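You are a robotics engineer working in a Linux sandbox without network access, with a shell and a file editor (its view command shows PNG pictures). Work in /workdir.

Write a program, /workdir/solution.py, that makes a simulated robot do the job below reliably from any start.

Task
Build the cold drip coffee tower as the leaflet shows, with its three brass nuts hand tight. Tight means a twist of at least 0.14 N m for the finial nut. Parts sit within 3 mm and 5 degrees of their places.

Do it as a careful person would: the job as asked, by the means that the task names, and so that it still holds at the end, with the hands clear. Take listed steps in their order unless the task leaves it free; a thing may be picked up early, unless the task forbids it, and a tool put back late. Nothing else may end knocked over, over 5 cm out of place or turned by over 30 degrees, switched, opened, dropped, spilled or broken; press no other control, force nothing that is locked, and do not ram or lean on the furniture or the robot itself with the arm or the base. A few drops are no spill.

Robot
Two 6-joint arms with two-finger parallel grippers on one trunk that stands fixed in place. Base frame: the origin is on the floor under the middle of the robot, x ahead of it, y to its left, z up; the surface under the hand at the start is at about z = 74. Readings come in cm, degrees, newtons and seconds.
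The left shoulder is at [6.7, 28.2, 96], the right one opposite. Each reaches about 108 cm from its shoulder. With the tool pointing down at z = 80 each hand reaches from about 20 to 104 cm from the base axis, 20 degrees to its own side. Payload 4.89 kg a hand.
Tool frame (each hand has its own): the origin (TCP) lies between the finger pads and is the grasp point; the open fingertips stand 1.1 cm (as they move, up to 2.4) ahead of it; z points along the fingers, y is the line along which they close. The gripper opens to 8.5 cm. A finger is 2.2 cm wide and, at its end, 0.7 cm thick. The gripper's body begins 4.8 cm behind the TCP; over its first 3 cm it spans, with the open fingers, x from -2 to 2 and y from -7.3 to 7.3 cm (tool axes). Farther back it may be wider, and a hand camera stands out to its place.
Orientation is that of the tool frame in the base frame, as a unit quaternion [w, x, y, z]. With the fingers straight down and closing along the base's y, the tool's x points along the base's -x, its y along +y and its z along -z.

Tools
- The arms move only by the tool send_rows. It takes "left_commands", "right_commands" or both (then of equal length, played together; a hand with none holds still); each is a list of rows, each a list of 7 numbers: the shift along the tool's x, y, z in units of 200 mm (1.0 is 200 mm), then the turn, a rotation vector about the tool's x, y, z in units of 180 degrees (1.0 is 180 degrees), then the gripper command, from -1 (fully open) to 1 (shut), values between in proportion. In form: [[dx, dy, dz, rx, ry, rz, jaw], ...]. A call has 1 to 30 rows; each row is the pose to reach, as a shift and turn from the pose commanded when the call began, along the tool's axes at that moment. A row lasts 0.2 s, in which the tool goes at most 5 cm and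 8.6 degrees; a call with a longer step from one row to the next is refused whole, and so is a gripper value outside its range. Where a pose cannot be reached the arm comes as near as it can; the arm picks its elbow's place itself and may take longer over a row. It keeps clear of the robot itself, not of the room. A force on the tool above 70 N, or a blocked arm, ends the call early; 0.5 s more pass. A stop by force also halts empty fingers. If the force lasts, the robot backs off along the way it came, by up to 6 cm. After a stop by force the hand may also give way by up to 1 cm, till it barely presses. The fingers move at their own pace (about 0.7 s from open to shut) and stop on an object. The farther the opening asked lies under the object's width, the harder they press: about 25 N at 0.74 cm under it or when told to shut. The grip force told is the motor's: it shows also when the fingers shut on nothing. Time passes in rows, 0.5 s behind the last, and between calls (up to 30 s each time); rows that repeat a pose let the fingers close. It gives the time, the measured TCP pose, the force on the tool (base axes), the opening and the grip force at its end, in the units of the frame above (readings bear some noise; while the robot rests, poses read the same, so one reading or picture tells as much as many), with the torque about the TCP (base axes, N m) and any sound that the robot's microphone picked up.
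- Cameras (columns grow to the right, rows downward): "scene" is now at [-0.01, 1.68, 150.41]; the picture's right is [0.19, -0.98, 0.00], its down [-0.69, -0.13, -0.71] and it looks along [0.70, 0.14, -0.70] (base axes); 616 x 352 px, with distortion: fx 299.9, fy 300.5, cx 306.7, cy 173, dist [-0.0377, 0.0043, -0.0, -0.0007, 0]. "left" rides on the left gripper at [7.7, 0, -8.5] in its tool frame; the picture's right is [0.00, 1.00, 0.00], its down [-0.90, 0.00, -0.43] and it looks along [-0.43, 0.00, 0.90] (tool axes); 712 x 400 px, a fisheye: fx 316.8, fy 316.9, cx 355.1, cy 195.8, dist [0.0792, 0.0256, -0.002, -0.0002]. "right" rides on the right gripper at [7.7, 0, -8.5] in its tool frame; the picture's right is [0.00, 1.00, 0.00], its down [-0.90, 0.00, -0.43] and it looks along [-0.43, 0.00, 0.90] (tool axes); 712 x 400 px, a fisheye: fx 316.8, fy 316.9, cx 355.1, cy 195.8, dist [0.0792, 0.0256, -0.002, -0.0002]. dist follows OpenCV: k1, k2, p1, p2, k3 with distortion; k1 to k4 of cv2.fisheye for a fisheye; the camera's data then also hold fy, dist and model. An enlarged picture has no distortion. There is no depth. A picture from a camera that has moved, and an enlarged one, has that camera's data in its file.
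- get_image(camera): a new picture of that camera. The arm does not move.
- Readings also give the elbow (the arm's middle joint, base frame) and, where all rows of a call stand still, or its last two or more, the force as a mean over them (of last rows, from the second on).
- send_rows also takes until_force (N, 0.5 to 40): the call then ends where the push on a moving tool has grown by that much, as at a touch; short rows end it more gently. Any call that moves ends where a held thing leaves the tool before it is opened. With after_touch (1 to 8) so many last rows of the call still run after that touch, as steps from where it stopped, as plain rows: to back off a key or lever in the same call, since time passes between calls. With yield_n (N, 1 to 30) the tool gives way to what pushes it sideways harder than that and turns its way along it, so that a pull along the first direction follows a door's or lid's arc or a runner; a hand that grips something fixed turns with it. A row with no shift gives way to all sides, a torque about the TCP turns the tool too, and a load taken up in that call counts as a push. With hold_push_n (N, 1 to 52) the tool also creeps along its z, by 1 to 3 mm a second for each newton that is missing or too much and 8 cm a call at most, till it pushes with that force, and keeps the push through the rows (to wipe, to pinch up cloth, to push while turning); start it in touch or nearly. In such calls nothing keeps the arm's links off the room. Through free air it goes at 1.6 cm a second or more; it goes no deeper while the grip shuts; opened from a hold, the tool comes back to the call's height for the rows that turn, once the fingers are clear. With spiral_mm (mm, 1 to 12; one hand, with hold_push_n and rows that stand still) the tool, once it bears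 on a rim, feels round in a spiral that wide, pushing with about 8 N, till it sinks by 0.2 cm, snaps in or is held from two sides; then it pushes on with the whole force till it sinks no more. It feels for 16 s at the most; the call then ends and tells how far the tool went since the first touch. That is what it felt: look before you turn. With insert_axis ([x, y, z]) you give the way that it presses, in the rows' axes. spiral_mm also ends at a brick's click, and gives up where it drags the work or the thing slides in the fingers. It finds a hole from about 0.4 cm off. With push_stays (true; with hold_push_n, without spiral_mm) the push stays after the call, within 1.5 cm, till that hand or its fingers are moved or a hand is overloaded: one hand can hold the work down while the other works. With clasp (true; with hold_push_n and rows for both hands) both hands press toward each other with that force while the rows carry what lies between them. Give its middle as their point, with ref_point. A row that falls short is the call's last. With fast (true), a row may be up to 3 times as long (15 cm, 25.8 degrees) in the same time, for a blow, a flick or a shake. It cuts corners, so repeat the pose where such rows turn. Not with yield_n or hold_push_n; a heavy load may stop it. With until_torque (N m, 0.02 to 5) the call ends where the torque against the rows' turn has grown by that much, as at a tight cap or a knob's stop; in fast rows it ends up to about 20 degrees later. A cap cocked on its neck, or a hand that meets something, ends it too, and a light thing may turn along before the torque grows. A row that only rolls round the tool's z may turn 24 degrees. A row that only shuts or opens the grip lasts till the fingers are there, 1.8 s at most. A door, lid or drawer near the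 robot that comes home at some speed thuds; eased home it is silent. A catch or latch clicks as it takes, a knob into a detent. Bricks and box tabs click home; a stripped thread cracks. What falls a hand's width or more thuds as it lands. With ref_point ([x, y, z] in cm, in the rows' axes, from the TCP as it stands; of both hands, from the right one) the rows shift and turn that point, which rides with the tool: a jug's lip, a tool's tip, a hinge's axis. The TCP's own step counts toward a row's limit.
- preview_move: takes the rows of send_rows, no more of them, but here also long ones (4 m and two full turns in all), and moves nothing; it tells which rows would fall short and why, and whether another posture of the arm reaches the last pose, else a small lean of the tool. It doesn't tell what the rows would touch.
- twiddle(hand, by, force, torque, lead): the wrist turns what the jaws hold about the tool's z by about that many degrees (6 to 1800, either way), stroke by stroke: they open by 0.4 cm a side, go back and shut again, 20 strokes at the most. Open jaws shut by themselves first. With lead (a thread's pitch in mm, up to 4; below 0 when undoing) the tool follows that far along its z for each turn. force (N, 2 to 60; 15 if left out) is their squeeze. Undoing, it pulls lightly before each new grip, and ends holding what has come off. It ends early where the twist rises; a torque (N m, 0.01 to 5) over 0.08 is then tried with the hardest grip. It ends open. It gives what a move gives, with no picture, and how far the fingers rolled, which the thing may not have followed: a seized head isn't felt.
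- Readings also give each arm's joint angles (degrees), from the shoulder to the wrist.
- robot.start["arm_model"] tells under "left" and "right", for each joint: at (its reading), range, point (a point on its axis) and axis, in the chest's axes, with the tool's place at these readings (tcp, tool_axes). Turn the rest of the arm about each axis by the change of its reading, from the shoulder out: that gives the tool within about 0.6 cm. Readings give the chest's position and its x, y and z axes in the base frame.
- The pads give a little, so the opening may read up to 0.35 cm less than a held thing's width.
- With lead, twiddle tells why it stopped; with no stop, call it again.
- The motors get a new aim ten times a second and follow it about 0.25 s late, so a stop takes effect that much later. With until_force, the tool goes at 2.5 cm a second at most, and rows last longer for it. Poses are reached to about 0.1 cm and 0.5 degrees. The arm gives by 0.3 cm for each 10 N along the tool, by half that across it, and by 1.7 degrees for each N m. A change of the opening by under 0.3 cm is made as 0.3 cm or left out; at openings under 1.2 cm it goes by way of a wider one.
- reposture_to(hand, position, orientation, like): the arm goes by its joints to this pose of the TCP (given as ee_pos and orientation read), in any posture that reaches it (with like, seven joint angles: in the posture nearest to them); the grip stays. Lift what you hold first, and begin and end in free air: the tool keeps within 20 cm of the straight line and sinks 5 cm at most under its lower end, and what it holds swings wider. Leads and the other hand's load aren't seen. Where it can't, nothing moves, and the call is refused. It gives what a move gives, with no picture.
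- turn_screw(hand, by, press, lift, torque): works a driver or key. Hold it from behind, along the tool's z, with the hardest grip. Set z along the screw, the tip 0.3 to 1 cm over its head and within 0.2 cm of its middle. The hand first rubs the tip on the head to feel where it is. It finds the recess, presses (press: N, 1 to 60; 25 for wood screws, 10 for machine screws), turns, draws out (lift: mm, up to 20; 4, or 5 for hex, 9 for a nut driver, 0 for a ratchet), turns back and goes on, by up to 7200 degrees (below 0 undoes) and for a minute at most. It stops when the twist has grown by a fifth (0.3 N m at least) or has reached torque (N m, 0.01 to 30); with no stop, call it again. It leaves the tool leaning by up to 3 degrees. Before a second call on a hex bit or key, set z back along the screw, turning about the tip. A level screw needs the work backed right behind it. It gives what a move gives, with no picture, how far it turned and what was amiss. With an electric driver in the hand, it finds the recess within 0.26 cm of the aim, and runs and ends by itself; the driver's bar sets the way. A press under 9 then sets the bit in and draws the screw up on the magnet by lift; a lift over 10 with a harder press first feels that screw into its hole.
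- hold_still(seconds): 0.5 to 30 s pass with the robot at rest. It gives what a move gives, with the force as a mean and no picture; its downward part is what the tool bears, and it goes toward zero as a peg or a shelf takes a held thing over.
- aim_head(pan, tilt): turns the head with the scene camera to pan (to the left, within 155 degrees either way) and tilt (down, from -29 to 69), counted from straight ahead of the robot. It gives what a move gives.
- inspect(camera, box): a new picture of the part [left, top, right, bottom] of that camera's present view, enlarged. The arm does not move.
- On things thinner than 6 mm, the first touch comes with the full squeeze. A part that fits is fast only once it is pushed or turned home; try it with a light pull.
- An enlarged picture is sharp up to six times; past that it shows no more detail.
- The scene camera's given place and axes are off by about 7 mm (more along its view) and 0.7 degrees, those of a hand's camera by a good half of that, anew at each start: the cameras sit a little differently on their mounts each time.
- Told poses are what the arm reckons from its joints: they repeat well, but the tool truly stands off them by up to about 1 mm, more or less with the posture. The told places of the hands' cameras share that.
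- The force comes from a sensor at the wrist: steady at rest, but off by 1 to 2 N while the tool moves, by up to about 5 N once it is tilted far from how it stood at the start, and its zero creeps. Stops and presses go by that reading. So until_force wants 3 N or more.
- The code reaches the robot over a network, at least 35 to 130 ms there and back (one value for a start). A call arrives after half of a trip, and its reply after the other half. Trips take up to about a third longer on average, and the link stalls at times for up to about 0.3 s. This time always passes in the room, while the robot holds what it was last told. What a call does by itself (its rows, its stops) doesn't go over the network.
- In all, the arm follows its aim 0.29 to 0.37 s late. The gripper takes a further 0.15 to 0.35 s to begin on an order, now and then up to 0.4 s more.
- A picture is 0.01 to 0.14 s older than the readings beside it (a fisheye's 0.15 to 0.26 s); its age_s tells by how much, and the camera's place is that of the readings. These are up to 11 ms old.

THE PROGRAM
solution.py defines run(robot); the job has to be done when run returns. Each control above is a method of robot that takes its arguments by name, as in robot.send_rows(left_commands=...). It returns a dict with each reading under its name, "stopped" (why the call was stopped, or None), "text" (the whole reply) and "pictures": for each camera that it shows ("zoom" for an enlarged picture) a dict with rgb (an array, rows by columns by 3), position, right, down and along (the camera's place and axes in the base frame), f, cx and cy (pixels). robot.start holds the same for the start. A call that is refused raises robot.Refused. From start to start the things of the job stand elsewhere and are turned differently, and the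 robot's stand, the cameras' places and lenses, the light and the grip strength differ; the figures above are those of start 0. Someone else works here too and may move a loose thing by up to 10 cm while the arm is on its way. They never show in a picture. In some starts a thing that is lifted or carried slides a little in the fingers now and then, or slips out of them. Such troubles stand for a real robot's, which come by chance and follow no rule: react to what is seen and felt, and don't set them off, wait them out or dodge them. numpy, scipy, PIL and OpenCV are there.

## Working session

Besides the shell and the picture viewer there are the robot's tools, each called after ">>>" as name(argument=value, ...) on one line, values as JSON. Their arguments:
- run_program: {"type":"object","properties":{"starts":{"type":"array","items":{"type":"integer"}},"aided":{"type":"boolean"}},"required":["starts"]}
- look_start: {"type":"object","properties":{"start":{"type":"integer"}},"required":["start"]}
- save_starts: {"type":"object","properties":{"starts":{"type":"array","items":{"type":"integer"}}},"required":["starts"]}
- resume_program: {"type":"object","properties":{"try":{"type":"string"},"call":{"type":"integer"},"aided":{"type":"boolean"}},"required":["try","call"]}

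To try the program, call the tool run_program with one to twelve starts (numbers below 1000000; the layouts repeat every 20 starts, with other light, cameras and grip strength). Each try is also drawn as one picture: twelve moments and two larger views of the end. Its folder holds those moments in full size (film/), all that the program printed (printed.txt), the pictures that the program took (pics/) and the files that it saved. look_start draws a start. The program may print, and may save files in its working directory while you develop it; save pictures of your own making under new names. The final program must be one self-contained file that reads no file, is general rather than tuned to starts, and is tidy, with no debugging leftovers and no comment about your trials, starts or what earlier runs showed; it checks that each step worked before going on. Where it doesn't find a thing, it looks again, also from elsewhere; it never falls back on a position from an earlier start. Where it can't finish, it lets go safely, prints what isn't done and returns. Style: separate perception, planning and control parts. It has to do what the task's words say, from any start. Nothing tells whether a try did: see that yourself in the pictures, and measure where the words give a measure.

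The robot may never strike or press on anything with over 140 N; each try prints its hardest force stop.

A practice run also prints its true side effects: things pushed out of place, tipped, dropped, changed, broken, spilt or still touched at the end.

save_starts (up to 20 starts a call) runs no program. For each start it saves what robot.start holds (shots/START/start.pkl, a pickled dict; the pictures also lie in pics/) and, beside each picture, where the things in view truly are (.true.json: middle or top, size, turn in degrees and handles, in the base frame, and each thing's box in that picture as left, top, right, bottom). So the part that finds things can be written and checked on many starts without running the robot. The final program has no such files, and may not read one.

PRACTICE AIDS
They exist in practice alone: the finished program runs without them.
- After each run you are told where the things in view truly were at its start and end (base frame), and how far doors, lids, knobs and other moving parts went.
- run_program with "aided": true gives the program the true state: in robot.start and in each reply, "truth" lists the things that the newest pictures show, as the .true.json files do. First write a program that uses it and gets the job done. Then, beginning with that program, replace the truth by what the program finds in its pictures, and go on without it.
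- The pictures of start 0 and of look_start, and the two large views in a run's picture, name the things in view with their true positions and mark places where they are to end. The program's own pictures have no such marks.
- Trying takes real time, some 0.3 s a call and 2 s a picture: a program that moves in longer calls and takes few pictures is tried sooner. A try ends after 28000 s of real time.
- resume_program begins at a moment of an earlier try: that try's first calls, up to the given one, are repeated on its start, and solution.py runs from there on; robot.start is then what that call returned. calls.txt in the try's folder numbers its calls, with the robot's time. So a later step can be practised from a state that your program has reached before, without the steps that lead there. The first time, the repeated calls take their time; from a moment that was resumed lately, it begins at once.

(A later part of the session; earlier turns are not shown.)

>>> run_program(starts=[76,77,78,79,80,81,82,83])

```text
start 76: the program ran to its end; ended at 1680 s after 622 calls; force stops 0; side effects: none; picture: runs/047_start76/film.png
truly, at the start (base frame, cm): tower foot middle [78.2, 14.4, 75.7], turned -96.0 degrees; long column middle [85.3, -17.7, 82.2], turned -86.0 degrees; studded column middle [79.3, -18.1, 81.2], turned -86.0 degrees; long column middle [85.7, -22.9, 82.2], turned -86.0 degrees; studded column middle [79.7, -23.3, 81.2], turned -86.0 degrees; long column middle [86.0, -28.1, 82.2], turned -86.0 degrees; studded column middle [80.0, -28.5, 81.2], turned -86.0 degrees; tower shelf middle [70.0, 36.8, 76.0], turned 180.0 degrees; tower shelf middle [93.6, 34.3, 76.0], turned -81.0 degrees; carafe middle [87.6, 60.1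, 78.0], turned -109.0 degrees; carafe funnel middle [91.1, 48.3, 75.0], turned -57.0 degrees; filter holder middle [74.2, 58.4, 75.5], turned 137.0 degrees; filter disc middle [64.5, 8.0, 75.1], turned -96.0 degrees; amber grounds barrel middle [68.9, -32.9, 76.9], turned 76.0 degrees; drip spreader middle [76.2, -9.1, 74.8], turned 158.0 degrees; drip valve middle [100.8, -16.5, 75.7], turned 87.0 degrees
truly, at the end (base frame, cm): tower foot middle [75.4, 12.2, 75.7], turned -98.0 degrees; long column middle [72.1, 18.1, 83.2], turned -99.0 degrees; studded column middle [72.2, 18.1, 95.2], turned -99.0 degrees; long column middle [80.6, 11.4, 83.2], turned -97.0 degrees; studded column middle [80.6, 11.4, 95.2], turned -95.0 degrees; long column middle [70.6, 7.5, 83.2], turned 83.0 degrees; studded column middle [70.6, 7.5, 95.2], turned 83.0 degrees; tower shelf middle [76.0, 12.1, 88.4], turned -99.0 degrees; tower shelf middle [76.0, 12.1, 99.6], turned -98.0 degrees; carafe middle [74.5, 12.3, 80.0], turned -134.0 degrees; carafe funnel middle [74.4, 12.3, 84.1], turned -86.0 degrees; filter holder middle [74.4, 12.3, 89.0], turned 108.0 degrees; filter disc middle [74.4, 12.2, 90.5], turned -94.0 degrees; amber grounds barrel middle [74.5, 12.3, 92.7], turned 127.0 degrees; drip spreader middle [74.5, 12.3, 95.7], turned -171.0 degrees; drip valve middle [74.5, 12.3, 100.5], turned 128.0 degrees
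622 The tower stands, with its three nuts tight.

start 77: the program ran to its end; ended at 1653 s after 611 calls; force stops 0; side effects: none; picture: runs/047_start77/film.png
truly, at the start (base frame, cm): tower foot middle [82.6, 3.4, 75.7], turned -89.0 degrees; long column middle [87.2, -25.9, 82.2], turned -87.0 degrees; studded column middle [81.2, -26.2, 81.2], turned -87.0 degrees; long column middle [87.4, -31.1, 82.2], turned -87.0 degrees; studded column middle [81.4, -31.4, 81.2], turned -87.0 degrees; long column middle [87.6, -36.3, 82.2], turned -87.0 degrees; studded column middle [81.7, -36.6, 81.2], turned -87.0 degrees; tower shelf middle [68.1, 29.6, 75.7], turned 107.0 degrees; tower shelf middle [87.5, 23.7, 76.0], turned -94.0 degrees; carafe middle [94.7, 38.8, 78.0], turned 153.0 degrees; carafe funnel middle [82.9, 35.7, 75.0], turned -4.0 degrees; filter holder middle [71.7, 45.1, 75.5], turned -179.0 degrees; filter disc middle [82.7, -11.4, 75.1], turned -69.0 degrees; amber grounds barrel middle [104.7, -32.6, 76.9], turned -59.0 degrees; drip spreader middle [77.9, -46.0, 74.8], turned 67.0 degrees; drip valve middle [62.1, -12.6, 75.7], turned 101.0 degrees
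truly, at the end (base frame, cm): tower foot middle [74.5, 1.6, 75.7], turned -49.0 degrees; long column middle [78.5, 5.1, 83.2], turned -48.0 degrees; studded column middle [78.5, 5.1, 95.2], turned -46.0 degrees; long column middle [67.9, 3.1, 83.2], turned -52.0 degrees; studded column middle [67.9, 3.1, 95.2], turned -52.0 degrees; long column middle [74.9, -5.1, 83.2], turned -49.0 degrees; studded column middle [74.9, -5.1, 95.2], turned -49.0 degrees; tower shelf middle [75.0, 2.1, 99.6], turned -49.0 degrees; tower shelf middle [75.0, 2.0, 88.4], turned -49.0 degrees; carafe middle [73.8, 1.1, 80.0], turned 124.0 degrees; carafe funnel middle [73.8, 1.1, 84.1], turned -83.0 degrees; filter holder middle [73.8, 1.1, 89.0], turned 152.0 degrees; amber grounds barrel middle [73.8, 1.1, 92.7], turned -39.0 degrees; drip spreader middle [73.8, 1.1, 95.7], turned 88.0 degrees; drip valve middle [73.8, 1.0, 100.5], turned 121.0 degrees; water flask middle [73.8, 1.0, 105.1], turned 142.0 degrees
611 The tower stands, with its three nuts tight.

start 78: the program ran to its end; ended at 1899 s after 668 calls; force stops 0; side effects: none; picture: runs/047_start78/film.png
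truly, at the start (base frame, cm): tower foot middle [81.9, 3.0, 75.7], turned -89.0 degrees; long column middle [80.8, -21.8, 82.2], turned -72.0 degrees; studded column middle [75.1, -23.6, 81.2], turned -72.0 degrees; long column middle [82.4, -26.7, 82.2], turned -72.0 degrees; studded column middle [76.7, -28.6, 81.2], turned -72.0 degrees; long column middle [84.0, -31.7, 82.2], turned -72.0 degrees; studded column middle [78.3, -33.5, 81.2], turned -72.0 degrees; tower shelf middle [70.3, 23.2, 76.0], turned -89.0 degrees; tower shelf middle [86.5, 19.4, 76.0], turned 178.0 degrees; carafe middle [88.9, 49.6, 78.0], turned 114.0 degrees; carafe funnel middle [72.6, 45.9, 75.0], turned -57.0 degrees; filter holder middle [83.0, 35.1, 75.5], turned -68.0 degrees; filter disc middle [87.7, -12.1, 75.1], turned -31.0 degrees; amber grounds barrel middle [98.0, -4.8, 76.9], turned 110.0 degrees; drip spreader middle [96.7, -30.2, 74.8], turned 80.0 degrees; drip valve middle [67.4, -9.3, 75.7], turned -57.0 degrees
truly, at the end (base frame, cm): tower foot middle [73.4, -3.4, 75.7], turned -99.0 degrees; long column middle [70.2, 2.6, 83.2], turned -10.0 degrees; studded column middle [78.6, -4.2, 95.2], turned -100.0 degrees; long column middle [68.5, -8.1, 83.2], turned 81.0 degrees; studded column middle [70.2, 2.6, 95.2], turned 79.0 degrees; long column middle [78.6, -4.2, 83.2], turned -9.0 degrees; studded column middle [68.5, -8.1, 95.2], turned 84.0 degrees; tower shelf middle [74.0, -3.5, 88.4], turned -99.0 degrees; tower shelf middle [74.0, -3.5, 99.6], turned -99.0 degrees; carafe middle [72.5, -3.3, 80.0], turned 75.0 degrees; carafe funnel middle [72.5, -3.3, 84.1], turned -87.0 degrees; filter holder middle [72.5, -3.2, 89.0], turned -78.0 degrees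; filter disc middle [72.4, -3.2, 90.5], turned -88.0 degrees; amber grounds barrel middle [72.4, -3.3, 92.7], turned 81.0 degrees; drip spreader middle [72.4, -3.3, 95.7], turned 110.0 degrees; drip valve middle [72.4, -3.2, 100.5], turned -88.0 degrees
164 Setback: the long column slipped out of the fingers
668 The tower stands, with its three nuts tight.

start 79: the program ran to its end; ended at 1772 s after 667 calls; force stops 0; side effects: none; picture: runs/047_start79/film.png
truly, at the start (base frame, cm): tower foot middle [89.6, 9.8, 75.7], turned 6.0 degrees; long column middle [86.0, -18.8, 82.2], turned -90.0 degrees; studded column middle [80.0, -18.8, 81.2], turned -90.0 degrees; long column middle [86.0, -24.0, 82.2], turned -90.0 degrees; studded column middle [80.0, -24.0, 81.2], turned -90.0 degrees; long column middle [86.0, -29.2, 82.2], turned -90.0 degrees; studded column middle [80.0, -29.2, 81.2], turned -90.0 degrees; tower shelf middle [67.4, 29.8, 76.0], turned 100.0 degrees; tower shelf middle [90.8, 32.5, 76.0], turned 106.0 degrees; carafe middle [94.2, 49.8, 78.0], turned -33.0 degrees; carafe funnel middle [71.4, 55.1, 75.0], turned 1.0 degrees; filter holder middle [80.8, 57.0, 75.5], turned -62.0 degrees; filter disc middle [79.7, -9.2, 75.1], turned 133.0 degrees; amber grounds barrel middle [79.6, -37.8, 76.9], turned -145.0 degrees; drip spreader middle [66.2, -27.1, 74.8], turned 52.0 degrees; drip valve middle [95.1, -13.5, 75.7], turned 84.0 degrees
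truly, at the end (base frame, cm): tower foot middle [72.5, 3.7, 75.7], turned -17.0 degrees; long column middle [76.5, -1.7, 83.2], turned 164.0 degrees; studded column middle [76.4, -1.7, 95.2], turned 166.0 degrees; long column middle [66.2, 1.4, 83.2], turned 160.0 degrees; studded column middle [66.2, 1.4, 95.2], turned 161.0 degrees; long column middle [74.0, 8.8, 83.2], turned -17.0 degrees; studded column middle [74.0, 8.8, 95.2], turned -17.0 degrees; tower shelf middle [72.7, 4.3, 88.4], turned -17.0 degrees; tower shelf middle [72.7, 4.3, 99.6], turned -17.0 degrees; carafe middle [72.2, 2.8, 80.0], turned -59.0 degrees; carafe funnel middle [72.1, 2.8, 84.1], turned -35.0 degrees; filter holder middle [72.2, 2.8, 89.0], turned -129.0 degrees; filter disc middle [72.2, 2.8, 90.5], turned 106.0 degrees; amber grounds barrel middle [72.3, 2.8, 92.7], turned -81.0 degrees; drip spreader middle [72.4, 2.8, 95.7], turned 75.0 degrees; drip valve middle [72.3, 2.8, 100.5], turned 88.0 degrees
667 The tower stands, with its three nuts tight.

start 80: the program ran to its end; ended at 2034 s after 728 calls; force stops 0; side effects: none; picture: runs/047_start80/film.png
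truly, at the start (base frame, cm): tower foot middle [82.9, 18.0, 75.7], turned -90.0 degrees; long column middle [78.9, -16.2, 82.2], turned -84.0 degrees; studded column middle [72.9, -16.8, 81.2], turned -84.0 degrees; long column middle [79.5, -21.3, 82.2], turned -84.0 degrees; studded column middle [73.5, -22.0, 81.2], turned -84.0 degrees; long column middle [80.0, -26.5, 82.2], turned -84.0 degrees; studded column middle [74.1, -27.2, 81.2], turned -84.0 degrees; tower shelf middle [76.3, 39.6, 76.0], turned -36.0 degrees; tower shelf middle [103.2, 22.3, 74.6], turned 10.0 degrees; carafe middle [67.8, 61.6, 78.0], turned -3.0 degrees; carafe funnel middle [84.6, 61.2, 75.0], turned 121.0 degrees; filter holder middle [97.9, 51.0, 75.5], turned -128.0 degrees; filter disc middle [84.5, 3.5, 75.1], turned -53.0 degrees; amber grounds barrel middle [89.1, -27.5, 76.9], turned 75.0 degrees; drip spreader middle [63.5, -21.7, 74.8], turned -142.0 degrees; drip valve middle [72.6, -0.5, 75.7], turned 97.0 degrees
truly, at the end (base frame, cm): tower foot middle [76.3, 12.7, 75.7], turned -95.0 degrees; long column middle [81.6, 12.2, 83.2], turned -5.0 degrees; studded column middle [81.5, 12.2, 95.2], turned -2.0 degrees; long column middle [72.7, 18.4, 83.2], turned -6.0 degrees; studded column middle [72.7, 18.4, 95.2], turned 174.0 degrees; long column middle [71.7, 7.7, 83.2], turned 85.0 degrees; studded column middle [71.7, 7.7, 95.2], turned 88.0 degrees; tower shelf middle [76.9, 12.7, 88.4], turned -95.0 degrees; tower shelf middle [76.9, 12.6, 99.6], turned -95.0 degrees; carafe middle [75.3, 12.8, 80.0], turned -48.0 degrees; carafe funnel middle [75.3, 12.8, 84.1], turned 86.0 degrees; filter holder middle [75.4, 12.8, 89.0], turned -153.0 degrees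; filter disc middle [75.4, 12.8, 90.5], turned -49.0 degrees; amber grounds barrel middle [75.4, 12.8, 92.7], turned 97.0 degrees; drip spreader middle [75.3, 12.8, 95.7], turned -117.0 degrees; drip valve middle [75.4, 12.8, 100.5], turned 111.0 degrees
367 Setback: the nut slipped out of the fingers
383 Setback: the nut lies otherwise than it seemed
421 Setback: the nut slipped out of the fingers
728 The tower stands, with its three nuts tight.

start 81: the program ran to its end; ended at 1733 s after 635 calls; force stops 0; side effects: none; picture: runs/047_start81/film.png
truly, at the start (base frame, cm): tower foot middle [80.5, 7.8, 75.7], turned 5.0 degrees; long column middle [88.1, -27.9, 82.2], turned -74.0 degrees; studded column middle [82.4, -29.6, 81.2], turned -74.0 degrees; long column middle [89.6, -32.9, 82.2], turned -74.0 degrees; studded column middle [83.8, -34.6, 81.2], turned -74.0 degrees; long column middle [91.1, -37.9, 82.2], turned -74.0 degrees; studded column middle [85.3, -39.6, 81.2], turned -74.0 degrees; tower shelf middle [73.8, 28.0, 76.0], turned 86.0 degrees; tower shelf middle [93.2, 26.2, 76.0], turned -93.0 degrees; carafe middle [86.5, 52.5, 78.0], turned 9.0 degrees; carafe funnel middle [77.0, 47.4, 75.0], turned -25.0 degrees; filter holder middle [88.7, 40.2, 75.5], turned 80.0 degrees; filter disc middle [65.8, 9.0, 75.1], turned -90.0 degrees; amber grounds barrel middle [86.7, -14.8, 76.9], turned 121.0 degrees; drip spreader middle [68.7, -38.2, 74.8], turned -71.0 degrees; drip valve middle [69.1, -10.6, 75.7], turned -46.0 degrees
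truly, at the end (base frame, cm): tower foot middle [71.5, 2.9, 75.7], turned -2.0 degrees; long column middle [71.6, 8.1, 83.2], turned -2.0 degrees; studded column middle [71.6, 8.1, 95.2], turned -1.0 degrees; long column middle [66.0, -1.1, 83.2], turned -1.0 degrees; studded column middle [76.7, -1.4, 95.2], turned -1.0 degrees; long column middle [76.7, -1.4, 83.2], turned -2.0 degrees; studded column middle [66.0, -1.1, 95.2], turned -1.0 degrees; tower shelf middle [71.5, 3.5, 88.4], turned -1.0 degrees; tower shelf middle [71.5, 3.5, 99.6], turned -2.0 degrees; carafe middle [71.4, 2.0, 80.0], turned -33.0 degrees; carafe funnel middle [71.4, 1.9, 84.1], turned -126.0 degrees; filter holder middle [71.4, 1.9, 89.0], turned 39.0 degrees; filter disc middle [71.4, 1.9, 90.5], turned -75.0 degrees; amber grounds barrel middle [71.4, 2.0, 92.7], turned 139.0 degrees; drip spreader middle [71.5, 1.9, 95.7], turned -42.0 degrees; drip valve middle [71.5, 1.9, 100.5], turned -58.0 degrees
117 Setback: the funnel slipped out of the fingers
635 The tower stands, with its three nuts tight.

start 82: the program ran to its end; ended at 1635 s after 591 calls; force stops 0; side effects: none; picture: runs/047_start82/film.png
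truly, at the start (base frame, cm): tower foot middle [80.5, 8.4, 75.7], turned -80.0 degrees; long column middle [90.4, -26.6, 82.2], turned -59.0 degrees; studded column middle [85.3, -29.8, 81.2], turned -59.0 degrees; long column middle [93.1, -31.1, 82.2], turned -59.0 degrees; studded column middle [88.0, -34.2, 81.2], turned -59.0 degrees; long column middle [95.8, -35.5, 82.2], turned -59.0 degrees; studded column middle [90.7, -38.6, 81.2], turned -59.0 degrees; tower shelf middle [75.2, 29.6, 76.0], turned -91.0 degrees; tower shelf middle [92.3, 28.6, 76.0], turned -109.0 degrees; carafe middle [98.1, 43.3, 78.0], turned -86.0 degrees; carafe funnel middle [83.9, 48.1, 75.0], turned 169.0 degrees; filter holder middle [66.1, 47.8, 75.5], turned -121.0 degrees; filter disc middle [74.0, -10.8, 75.1], turned -87.0 degrees; amber grounds barrel middle [86.8, -6.9, 76.9], turned -107.0 degrees; drip spreader middle [63.7, -13.8, 74.8], turned -24.0 degrees; drip valve middle [66.3, -5.0, 75.7], turned -44.0 degrees
truly, at the end (base frame, cm): tower foot middle [73.8, 6.1, 75.7], turned -105.0 degrees; long column middle [68.5, 1.9, 83.2], turned 76.0 degrees; studded column middle [78.9, 4.7, 95.2], turned -101.0 degrees; long column middle [71.2, 12.3, 83.2], turned 75.0 degrees; studded column middle [71.2, 12.3, 95.2], turned 75.0 degrees; long column middle [78.9, 4.7, 83.2], turned -104.0 degrees; studded column middle [68.5, 1.9, 95.2], turned 77.0 degrees; tower shelf middle [74.4, 6.0, 88.4], turned -105.0 degrees; tower shelf middle [74.4, 5.9, 99.6], turned -105.0 degrees; carafe middle [72.9, 6.3, 80.0], turned -121.0 degrees; carafe funnel middle [72.9, 6.3, 84.1], turned 135.0 degrees; filter holder middle [72.8, 6.3, 89.0], turned -156.0 degrees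; filter disc middle [72.8, 6.3, 90.5], turned -72.0 degrees; amber grounds barrel middle [72.9, 6.3, 92.7], turned -92.0 degrees; drip spreader middle [72.9, 6.3, 95.7], turned -8.0 degrees; drip valve middle [72.9, 6.3, 100.5], turned -30.0 degrees
591 The tower stands, with its three nuts tight.

start 83: the program ran to its end; ended at 1746 s after 655 calls; force stops 0; side effects: none; picture: runs/047_start83/film.png
truly, at the start (base frame, cm): tower foot middle [82.5, 0.0, 75.7], turned -78.0 degrees; long column middle [79.7, -21.5, 82.2], turned -87.0 degrees; studded column middle [73.7, -21.8, 81.2], turned -87.0 degrees; long column middle [80.0, -26.7, 82.2], turned -87.0 degrees; studded column middle [74.0, -27.0, 81.2], turned -87.0 degrees; long column middle [80.3, -31.9, 82.2], turned -87.0 degrees; studded column middle [74.3, -32.2, 81.2], turned -87.0 degrees; tower shelf middle [69.6, 24.9, 76.0], turned -92.0 degrees; tower shelf middle [96.0, 28.4, 75.9], turned 97.0 degrees; carafe middle [86.7, 48.2, 78.0], turned 21.0 degrees; carafe funnel middle [75.2, 41.2, 75.0], turned -117.0 degrees; filter holder middle [65.5, 44.2, 75.5], turned 96.0 degrees; filter disc middle [64.2, 8.9, 75.1], turned -95.0 degrees; amber grounds barrel middle [78.8, -49.5, 76.9], turned 171.0 degrees; drip spreader middle [64.6, -30.0, 74.8], turned -113.0 degrees; drip valve middle [67.7, -13.1, 75.7], turned -156.0 degrees
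truly, at the end (base frame, cm): tower foot middle [75.1, 0.6, 75.7], turned -55.0 degrees; long column middle [79.4, 3.7, 83.2], turned -54.0 degrees; studded column middle [79.3, 3.7, 95.2], turned -54.0 degrees; long column middle [68.6, 2.6, 83.2], turned -56.0 degrees; studded column middle [68.6, 2.6, 95.2], turned -57.0 degrees; long column middle [74.9, -6.2, 83.2], turned -55.0 degrees; studded column middle [74.9, -6.1, 95.2], turned -55.0 degrees; tower shelf middle [75.6, 1.0, 88.4], turned -54.0 degrees; tower shelf middle [75.6, 1.0, 99.6], turned -54.0 degrees; carafe middle [74.3, 0.0, 80.0], turned -14.0 degrees; carafe funnel middle [74.2, 0.0, 84.1], turned -141.0 degrees; filter holder middle [74.3, 0.1, 89.0], turned 51.0 degrees; filter disc middle [74.3, 0.1, 90.5], turned -109.0 degrees; amber grounds barrel middle [74.3, 0.1, 92.7], turned -143.0 degrees; drip spreader middle [74.3, 0.0, 95.7], turned -107.0 degrees; drip valve middle [74.3, 0.0, 100.5], turned -130.0 degrees
170 Setback: the filter holder slipped out of the fingers
241 Setback: the spreader has slid too far down in the fingers
655 The tower stands, with its three nuts tight.
```

View /workdir/runs/047_start80/film.png

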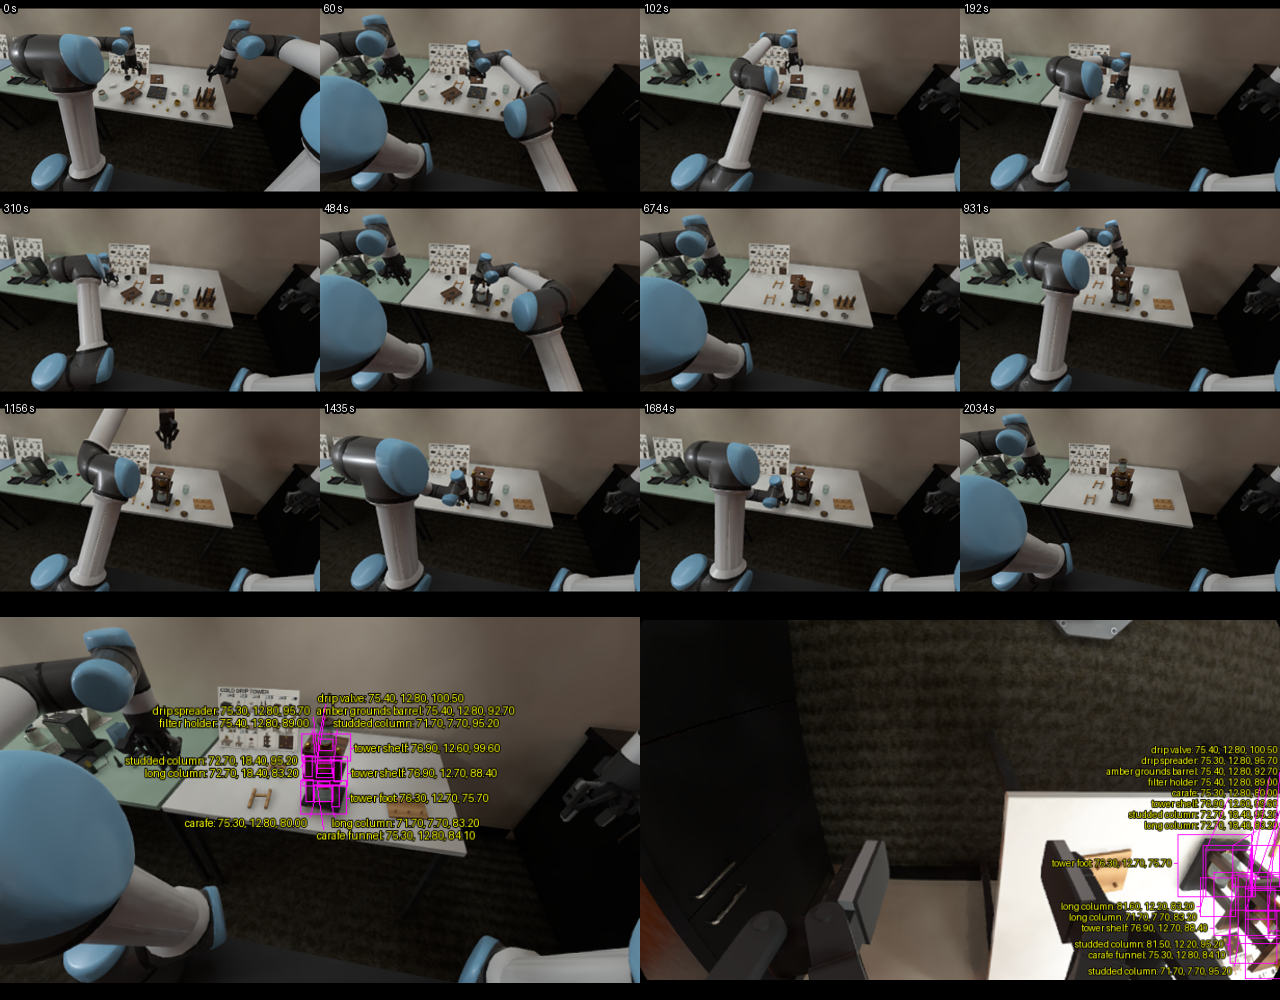

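```bash
cd /workdir && python dev/summ.py runs/047* | cut -c1-220 | head -80; ls runs/047_start80/film | head -20
```

```text
047_start76 stock min 0.31 | P:disc r15 h#59(0.1,0.0,0.3;0.86) | tow s#76foo(1.50;0.68) s#76foo(1.65;0.68) s#76foo(1.59;0.07) | cara l | funn l | long r | long r15 | long r15 | shel l | hold l | disc r15 | barr r15 | spr

047_start77 stock min 0.23 | tow s#58foo(0.74;0.73) s#58foo(1.38;0.59) s#58foo(0.72;0.09) | tow s#67foo(0.80;0.77) s#67foo(1.50;0.77) s#67foo(0.77;0.13) | tow s#76foo(0.78;0.76) s#76foo(1.49;0.35) | cara l | funn l | lon

047_start78 stock min 0.25 | P:nut l-15 | P:valv r | tow s#90foo(1.00;0.62) s#90foo(0.70;0.62) s#90foo(1.54;0.22) s#90foo(1.77;0.07) | tow s#99foo(1.49;0.61) s#99foo(1.55;0.41) s#99foo(1.97;0.14) | tow s#108foo(1.11;0.60

047_start79 stock min 0.28 | P:nut r15 | P:nut l-15 | P:nut l-15 | tow s#106foo(0.94;0.62) s#106foo(1.49;0.26) s#106foo(0.98;0.13) | tow s#115foo(0.68;0.60) s#115foo(0.80;0.56) s#115foo(1.42;0.26) s#115foo(1.12;0.13) | t

047_start80 stock min 0.29 | P:disc l15 | P:nut l-15 | tow s#88foo(0.66;0.69) s#88foo(0.89;0.68) s#88foo(1.65;0.21) s#88foo(0.45;0.02) | tow s#97foo(0.99;0.68) s#97foo(0.79;0.68) s#97foo(1.89;0.31) s#97foo(1.43;0.03) | c

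047_start81 stock min 0.29 | P:disc r-15 | tow s#77foo(1.00;0.63) s#77foo(1.67;0.23) s#77foo(0.80;0.07) | tow s#86foo(0.82;0.59) s#86foo(0.70;0.60) s#86foo(1.76;0.34) s#86foo(1.83;0.08) | tow s#95foo(0.72;0.62) s#95foo(0

047_start82 stock min 0.23 | tow s#58foo(0.61;0.61) s#58foo(0.61;0.57) s#58foo(1.40;0.22) s#58foo(1.44;0.06) | tow s#69foo(0.75;0.66) s#69foo(0.60;0.67) s#69foo(1.44;0.30) s#69foo(1.48;0.09) | cara l15 | funn l | long r 

047_start83 stock min 0.18 | tow s#58foo(0.67;0.75) s#58foo(0.69;0.75) s#58foo(1.38;0.27) s#58foo(1.00;0.12) | tow s#67foo(0.64;0.77) s#67foo(0.83;0.77) s#67foo(1.54;0.28) s#67foo(0.50;0.07) | cara l | funn l | long r | 

00_0s.png
01_60s.png
02_102s.png
03_192s.png
04_310s.png
05_484s.png
06_674s.png
07_931s.png
08_1156s.png
09_1435s.png
10_1684s.png
11_2034s.png
```

```bash
cd /workdir && cat dev/src/15_solids.py dev/src/20_camera.py
```

```text
def box(width, depth, low, high, at=np.eye(4), bore=-99.0):
    """A solid: its frame, its half sizes, its corner radius, its heights and the radius of its bore."""
    return at, (width / 2, depth / 2, 0.0, low, high, bore)


def drum(radius, low, high, bore=-99.0):
    return np.eye(4), (0.0, 0.0, radius, low, high, bore)


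SOLIDS = {
    "full rack": [box(15.6, 11, 0, 1)],
    "rack": [box(15.6, 11, 0, 1)] + [box(0.9, 0.9, 0, 1.5, seat) for _, seat in RACK_SEATS],
    "foot": [box(16, 14.6, 0, 2, FOOT_MIDDLE), drum(4.2, 2, 2.5)] + [box(1, 1, 2, 3.5, post) for post in POSTS],
    "shelf": [box(14.4, 13, 0, 1.2, SHELF_MIDDLE, bore=2.07)],
    "long column": [box(2, 2, 0, 11.8), box(1, 1, 11.8, 14.5)],
    "studded column": [box(2, 2, 0, 10), box(1, 1, 10, 11.2), drum(0.3, 11.2, 12.4)],
    "carafe": [drum(3.8, 0, 3.8), drum(3.3, 3.8, 5), drum(2.6, 5, 8)],
    "funnel": [drum(2.7, 0, 2)],
    "filter holder": [drum(3, 0, 1.9), drum(3, 1.9, 3.1, bore=2.65)],
    "filter disc": [drum(2.57, 0, 0.4), drum(0.6, 0.4, 2.2)],
    "barrel": [drum(2.6, 0, 5.8)],
    "spreader": [drum(2.7, 0, 1.7)],
    "nut": [drum(1.1, 0, 2.6)],
    "valve": [drum(2.5, 0, 1.8), drum(2.25, 1.8, 3.4)],
    "water glass": [drum(2.95, 0, 9)],
    "lid": [drum(2.95, 0, 1.4), drum(0.8, 1.4, 2.8)],
}
SHAFTS = {"long column": 11.8, "studded column": 10.0}
COLUMNS = tuple(SHAFTS)
ANGULAR = ("foot", "shelf", "rack", "full rack", *COLUMNS)
FLAT_TOPS = {"foot": 2.0, "shelf": 1.2, "rack": 1.0}
# The parts that are taller than wide lie on their side when they fall. The flat ones turn over, or rest on two rims.
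TALL = (*COLUMNS, "nut", "barrel", "water glass", "carafe")
TUMBLED_TILTS = {**dict.fromkeys(TALL, (90,)), "water glass": (90, 180), "funnel": (180,), "spreader": (180,),
                 "filter holder": (55, 90, 180), "valve": (67, 99, 180), "filter disc": (137,), "lid": (148,)}


def height_of(kind):
    return max(size[4] for _, size in SOLIDS[kind])


def radius_of(kind):
    return max(math.hypot(size[0], size[1]) + size[2] + apart(at, np.eye(4)) for at, size in SOLIDS[kind])


def lowest_point(kind, pose):
    points = carry(pose, SHAPES[kind].edges[:, :3])
    return points[points[:, 2].argmin()]


def tilted(kind, tilt):
    """The pose of a part that rests at a tilt, with its middle above the origin."""
    pose = turn(y=tilt) @ shift(z=-height_of(kind) / 2)
    return shift(z=-lowest_point(kind, pose)[2]) @ pose


def landing(kind, pose):
    """Where a part ends that is let go in a pose: one that stands tipped on its rim falls upright."""
    if not 10 < tilt_of(pose) < 80:
        return pose
    return shift(*(lowest_point(kind, pose) - (radius_of(kind) + 0.2) * unit(pose[:3, 2] * (1, 1, 0))))


@dataclass(eq=False)
class Thing:
    kind: str
    pose: np.ndarray
    score: float = 1.0
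    built_in: bool = False
    tight: bool = False
    leans: bool = False

    @property
    def middle(self):
        return place_of(self.pose @ shift(z=height_of(self.kind) / 2))

    @property
    def lying(self):
        return tilt_of(self.pose) > 45

    @property
    def footing(self):
        """The upright pose under its middle, on whatever bears it."""
        return shift(*self.middle[:2], lowest_point(self.kind, self.pose)[2])

    @property
    def shows_its_yaw(self):
        return 45 < tilt_of(self.pose) < 170 or self.kind in ANGULAR

    def yaws(self, notch):
        """The turns about the vertical, so far apart, that make a difference to it."""
        return turns(2, np.arange(0, 360, notch if self.shows_its_yaw else 360))

    def nudged(self, xs, ys, yaws):
        """Its poses once it is shifted on the level and turned about its middle."""
        middle = shift(*self.middle)
        return shifts(0, xs) @ shifts(1, ys) @ middle @ turns(2, yaws) @ inverse(middle) @ self.pose

    def gaps(self, points, level=False):
        """How far points lie outside the thing, or outside its footprint if level."""
        if level and self.lying:
            return self.gaps(points * (1, 1, 0) + self.middle * UP)
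        gaps = np.full(points.shape[:-1], np.inf)
        local = carry(inverse(self.pose), points)
        for at, (half_x, half_y, radius, low, high, bore) in SOLIDS[self.kind]:
            x, y, z = np.moveaxis(carry(inverse(at), local), -1, 0)
            x, y = np.abs(x) - half_x, np.abs(y) - half_y
            side = np.hypot(np.maximum(x, 0), np.maximum(y, 0)) + np.minimum(np.maximum(x, y), 0) - radius
            if not level:
                side = np.maximum(side, bore - np.hypot(local[..., 0], local[..., 1]))
                end = np.maximum(low - z, z - high)
                side = np.hypot(np.maximum(side, 0), np.maximum(end, 0)) + np.minimum(np.maximum(side, end), 0)
            gaps = np.minimum(gaps, side)
        return gaps

    def outline(self, count=60):
        """Points spread over the thing's edges."""
        return carry(self.pose, thinned(SHAPES[self.kind].edges, count)[:, :3])


# ======================================================================================
# Perception
# ======================================================================================

# A tone is log green, log red over green and log blue over green, each less that of the table.
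# A row holds a material, a mean tone, and its spreads in lightness, in saturation and in hue.
# Walnut looks pale where it has a sheen, and deep brown where it has none.
TONES = (
    (TABLE, (-0.04, 0.003, -0.002), (0.18, 0.03, 0.02)),
    (BLACK, (-1.3, 0.0, 0.035), (0.7, 0.06, 0.05)),
    (WALNUT, (-1.0, 0.22, -0.13), (0.7, 0.17, 0.05)),
    (WALNUT, (-1.55, 0.38, -0.42), (0.55, 0.27, 0.085)),
    (BEECH, (-0.45, 0.21, -0.3), (0.4, 0.17, 0.05)),
    (BRASS, (-0.5, 0.25, -0.85), (0.9, 0.5, 0.1)),
    (AMBER, (-0.72, 0.3, -0.27), (0.28, 0.2, 0.05)),
    (GLASS, (-0.27, -0.055, -0.015), (0.22, 0.036, 0.03)),
    (STEEL, (-0.25, 0.01, -0.012), (0.4, 0.04, 0.025)),
    (CHINA, (0.05, 0.012, -0.018), (0.12, 0.02, 0.015)),
)
NO_SCREENS = np.zeros((0, 3, 3))


def hidden(points, eye, triangles):
    """Which of the points lie behind a triangle, seen from the eye."""
    corners = np.swapaxes(triangles - eye, 1, 2)
    corners = corners[np.abs(np.linalg.det(corners)) > 1e-5]
    if not len(corners) or not len(points):
        return np.zeros(len(points), bool)
    solve = np.linalg.inv(corners).astype(np.float32)
    rays = (points - eye).astype(np.float32)
    a, b, c = (rays @ solve[:, k].T for k in range(3))
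    reach = np.linalg.norm(rays, axis=1, keepdims=True)
    return ((a >= 0) & (b >= 0) & (c >= 0) & (a + b + c > reach / (reach - 0.07))).any(1)


def seen_edges(shape, eye, screens=NO_SCREENS):
    """The edge rows that show from the eye: outlines and sharp edges that nothing covers."""
    edges = shape.edges
    view = eye - edges[:, :3]
    first, second = (edges[:, 6:9] * view).sum(1) > 0, (edges[:, 9:12] * view).sum(1) > 0
    edges = edges[(first != second) | (first & (edges[:, 12] > 0))]
    return edges[~hidden(edges[:, :3], eye, np.r_[shape.triangles, screens])]


def seen_faces(shape, eye, count):
    """So many face rows that show from the eye, spread evenly over the picture of the shape."""
    faces = shape.faces
    areas = faces[:, 7] * np.maximum((faces[:, 3:6] * unit(eye - faces[:, :3])).sum(1), 0)
    areas[areas > 0] *= ~hidden(faces[areas > 0, :3], eye, shape.triangles)
    areas *= np.where(faces[:, 6] == BRASS, 3, 1)
    return faces[np.searchsorted(np.cumsum(areas), (np.arange(count) + 0.5) / count * areas.sum())]


def sample(image, pixels):
    return cv2.remap(image, pixels.astype(np.float32), None, cv2.INTER_LINEAR)


def camera_pose(picture):
    pose = shift(*picture["position"])
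    pose[:3, :3] = np.column_stack([picture[axis] for axis in ("right", "down", "along")])
    return pose


class View:
    """An enlarged picture from a hand camera, with the tool's pose when it was taken."""

    def __init__(self, picture, tool, opening, mount=np.eye(4)):
        rgb = np.asarray(picture["rgb"], np.float32)
        self.size = rgb.shape[1::-1]
        self.smooth = cv2.GaussianBlur(rgb, (0, 0), 1.1)
        self.focal, self.centre = picture["f"], np.array([picture["cx"], picture["cy"]], float)
        self.told, self.tool = camera_pose(picture), tool
        self.remount(mount)
        self.clear = self.past_fingers(opening)

    def reduced(self, factor):
        """The same view with so many times fewer pixels a side."""
        small = copy.copy(self)
        small.__dict__ = {key: value for key, value in vars(self).items() if key not in ("tones", "likeness", "ridges")}
        small.smaller, small.size = {}, tuple(round(side / factor) for side in self.size)
        scale = small.size[0] / self.size[0]
        small.smooth = cv2.GaussianBlur(cv2.resize(self.smooth, small.size, interpolation=cv2.INTER_AREA), (0, 0), 0.8)
        small.clear = cv2.resize(self.clear, small.size, interpolation=cv2.INTER_AREA)
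        small.focal, small.centre = self.focal * scale, (self.centre + 0.5) * scale - 0.5
        small.tones = cv2.resize(self.tones, small.size, interpolation=cv2.INTER_AREA)
        return small

    def scale_at(self, point):
        """Pixels for each cm at a point."""
        return self.focal / np.linalg.norm(point - self.eye)

    def at_scale(self, scale, point):
        factor = round(2 * self.scale_at(point) / scale) / 2
        if factor > 1 and factor not in self.smaller:
            self.smaller[factor] = self.reduced(factor)
        return self.smaller.get(factor, self)

    def remount(self, mount):
        """Allows for the camera sitting off its told place by this pose, in the tool's frame."""
        self.pose = self.tool @ mount @ inverse(self.tool) @ self.told
        self.eye = place_of(self.pose)
        self.smaller = {}

    def pixels(self, points):
        local = (points - self.eye) @ self.pose[:3, :3]
        return local[..., :2] / np.maximum(local[..., 2:], 1e-3) * self.focal + self.centre

    def past_fingers(self, opening):
        """A map that is 1 where the fingers leave the picture free."""
        clear = np.zeros(self.size[::-1], np.uint8)
        clear[3:-3, 3:-3] = 1
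        pad, tip = opening / 2, finger_reach(opening)
        for side in (-1, 1):
            corners = [(x, side * y, z) for x in (-1.25, 1.25) for y, z in (
                (pad - 0.08, tip + 0.1), (pad + 1.3, tip + 0.1), (pad - 0.08, -3), (pad + 3.3, -3))]
            outline = self.pixels(carry(self.tool, np.array(corners))).astype(np.int32)
            cv2.fillConvexPoly(clear, cv2.convexHull(outline), 0)
        return clear.astype(np.float32)

    def past_things(self, things):
        """A map that is 1 where the fingers and some things leave the picture free."""
        clear = self.clear.copy()
        for thing in things:
            hull = cv2.convexHull(self.pixels(thing.outline(300)).astype(np.int32))
            cv2.fillConvexPoly(clear, hull, 0)
            cv2.polylines(clear, [hull], True, 0, round(self.scale_at(place_of(thing.pose))))
        return clear

    def shows(self, points):
        return sample(self.clear, self.pixels(points)[None])[0] > 0.5 if len(points) else np.zeros(0, bool)

    @cached_property
    def tones(self):
        logs = np.log(self.smooth + 4)
        tones = np.dstack([logs[..., 1], logs[..., 0] - logs[..., 1], logs[..., 2] - logs[..., 1]])
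        small = cv2.resize(tones, None, fx=1 / 8, fy=1 / 8, interpolation=cv2.INTER_AREA)
        table = np.median(small[small[..., 0] >= np.percentile(small[..., 0], 75)], axis=0)
        for _ in range(2):
            plain = ((small - table)[..., 0] > -0.35) & (np.abs(small - table)[..., 1:].max(-1) < 0.05)
            sums = cv2.GaussianBlur(np.dstack([small * plain[..., None], plain]), (0, 0), 7)
            table = (sums[..., :3] + 0.01 * table) / (sums[..., 3:] + 0.01)
        return tones - cv2.resize(table, self.size)

    @cached_property
    def likeness(self):
        """For each material, a map from 0 to 255 of how much each pixel looks like it."""
        maps = {}
        for material, mean, spreads in TONES:
            a, b = unit(np.array(mean[1:]))
            axes = np.array([[1, 0, 0], [0, a, b], [0, -b, a]]) / np.array(spreads)[:, None]
            misses = cv2.transform(self.tones, np.c_[axes, -axes @ mean])
            fit = self.clear / (1 + cv2.transform(misses * misses, np.ones((1, 3))) ** 2)
            maps[material] = np.maximum(cv2.convertScaleAbs(fit, alpha=255), maps.get(material, 0))
        return maps

    @cached_property
    def ridges(self):
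        """A map of the edges, each as the cosine and sine of twice its normal's angle."""
        logs = np.log(self.smooth + 20)
        dx, dy = cv2.Sobel(logs, -1, 1, 0, scale=1 / 8), cv2.Sobel(logs, -1, 0, 1, scale=1 / 8)
        double = np.dstack([(dx * dx - dy * dy).mean(2), (2 * dx * dy).mean(2)])
        strength = np.sqrt(np.linalg.norm(double, axis=2, keepdims=True))
        around = cv2.GaussianBlur(strength, (0, 0), 2.5)[..., None]
        crest = np.clip(1.6 * (strength - 0.7 * around) / (around + 0.009), 0, 1)
        ridges = double / (strength ** 2 + 1e-9) * crest * self.clear[..., None]
        return 1.3 * cv2.GaussianBlur(ridges, (0, 0), 1.0)

    def traced(self, points, poses):
        """The pixels of a shape's points at each of a stack of poses."""
        cameras = (inverse(self.pose) @ poses)[:, :3].astype(np.float32)
        local = cameras.reshape(-1, 4) @ np.c_[points, np.ones(len(points))].T.astype(np.float32)
        x, y, z = np.moveaxis(local.reshape(len(poses), 3, -1), 1, 0)
        scale = np.float32(self.focal) / np.maximum(z, 1e-3)
        return np.stack([x * scale + float(self.centre[0]), y * scale + float(self.centre[1])], -1)

    def colour_match(self, faces, poses):
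        """How well the faces' materials fit the picture at each pose, and the share of them in view."""
        pixels = self.traced(faces[:, :3], poses)
        fit = sum(sample(self.likeness[material], pixels[:, faces[:, 6] == material]).sum(1)
                  for material in np.unique(faces[:, 6])) / (255 * len(faces))
        in_view = sample(self.clear, pixels).mean(1)
        return fit / np.maximum(in_view, 0.5), in_view

    def edge_match(self, edges, poses):
        """How well the edges fit the picture at each pose."""
        pixels = self.traced(edges[:, :3], poses)
        dx, dy = np.moveaxis(self.traced(edges[:, :3] + 0.05 * edges[:, 3:6], poses) - pixels, -1, 0)
        ridge = sample(self.ridges, pixels)
        along = (ridge[..., 0] * (dy * dy - dx * dx) - ridge[..., 1] * 2 * dx * dy) / (dx * dx + dy * dy + 1e-9)
        return np.maximum(along.mean(1), 0) / np.maximum(sample(self.clear, pixels).mean(1), 0.5)

    def match(self, edges, faces, poses):
        """How well edges and faces together fit the picture at each pose, and the share in view."""
        colour, in_view = self.colour_match(faces, poses)
        return self.edge_match(edges, poses) * (0.15 + colour), in_view

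    def normals(self, points, directions):
        along = unit(self.pixels(points + 0.01 * directions) - self.pixels(points))
        return np.c_[-along[:, 1], along[:, 0]]

    def nearest_edges(self, pixels, normals, window):
        """For each pixel, the way along its normal to the likeliest edge, or NaN if none shows."""
        offsets = np.arange(-window - 2, window + 3)
        along = np.c_[normals[:, 1], -normals[:, 0]]
        lines = []
        for side in (-2.0, 0.0, 2.0):
            grid = (pixels + side * along)[:, None] + offsets[:, None] * normals[:, None]
            lines.append(cv2.remap(self.smooth, grid.astype(np.float32), None, cv2.INTER_LINEAR,
                                   borderMode=cv2.BORDER_REPLICATE))
        profile = sum(lines) / 3
        slope = np.linalg.norm(profile[:, 2:] - profile[:, :-2], axis=2) / 2
        sideways = np.linalg.norm(lines[2] - lines[0], axis=2)[:, 2:-2] / 4
        before, here, after = slope[:, :-2], slope[:, 1:-1], slope[:, 2:]
        peaks = (here >= before) & (here > after) & (here > 1.2) & (here > 1.8 * sideways)
        merit = peaks * here / (here + 4) * np.exp(-0.5 * (offsets[2:-2] / (0.6 * window)) ** 2)
        rows, best = np.arange(len(pixels)), merit.argmax(1)
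        a, b, c = before[rows, best], here[rows, best], after[rows, best]
        found = offsets[2:-2][best] + 0.5 * (a - c) / np.minimum(a - 2 * b + c, -1e-6)
        return np.where(merit[rows, best] > 0, found, np.nan)


def adjust(scene, spreads, windows, values=None, doubt=0.01):
    """Finds the values for which the edges of shapes lie on the edges in pictures.

    scene(values) lists (view, shape, pose, screens). The spreads tell how far each value is
    expected from zero, and the doubt how far a whole picture may mislead. The windows are the
    search widths of the rounds. Returns the values and the share of the edges that were found.
    """
    spreads = np.array(spreads, float)
    values, share = np.zeros(len(spreads)) if values is None else np.array(values, float), 0.0
    for window in windows:
        matches, worths, shown = [], [], 0
        for view, shape, pose, screens in scene(values):
            back, scale = inverse(pose), view.scale_at(place_of(pose))
            edges = seen_edges(shape, carry(back, view.eye[None])[0], carry(back, screens))
            edges = edges[view.shows(carry(pose, edges[:, :3]))]
            points = carry(pose, edges[:, :3])
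            pixels, normals = view.pixels(points), view.normals(points, edges[:, 3:6] @ pose[:3, :3].T)
            offsets = view.nearest_edges(pixels, normals, max(2, round(window * scale))) if len(edges) else np.zeros(0)
            good = ~np.isnan(offsets)
            matches.append((edges[good, :3], normals[good], (pixels * normals).sum(1)[good] + offsets[good], scale))
            worths.append(np.full(good.sum(), 1 / max(len(edges), 40)))
            shown += len(edges)

        def misses(trial):
            pairs = zip(scene(trial), matches)
            return np.concatenate([((view.pixels(carry(pose, points)) * normals).sum(1) - aims) / scale
                                   for (view, _, pose, _), (points, normals, aims, scale) in pairs])

        miss = misses(values)
        if len(miss) < 8:
            return values, 0.0
        slopes = np.column_stack([(misses(values + 1e-3 * row) - miss) / 1e-3 for row in np.eye(len(values))])
        change = np.zeros(len(values))
        for _ in range(6):
            rest = miss + slopes @ change
            width = max(0.02, 1.2 * np.median(np.abs(rest)))
            weights = np.concatenate(worths) / doubt ** 2 / (1 + (rest / width) ** 2)
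            normal = slopes.T @ (slopes * weights[:, None]) + np.diag(spreads ** -2)
            change = -np.linalg.solve(normal, slopes.T @ (weights * miss) + values / spreads ** 2)
        values = values + change
        share = (np.abs(miss + slopes @ change) < 0.04).sum() / max(shown, 40)
    return values, share
```

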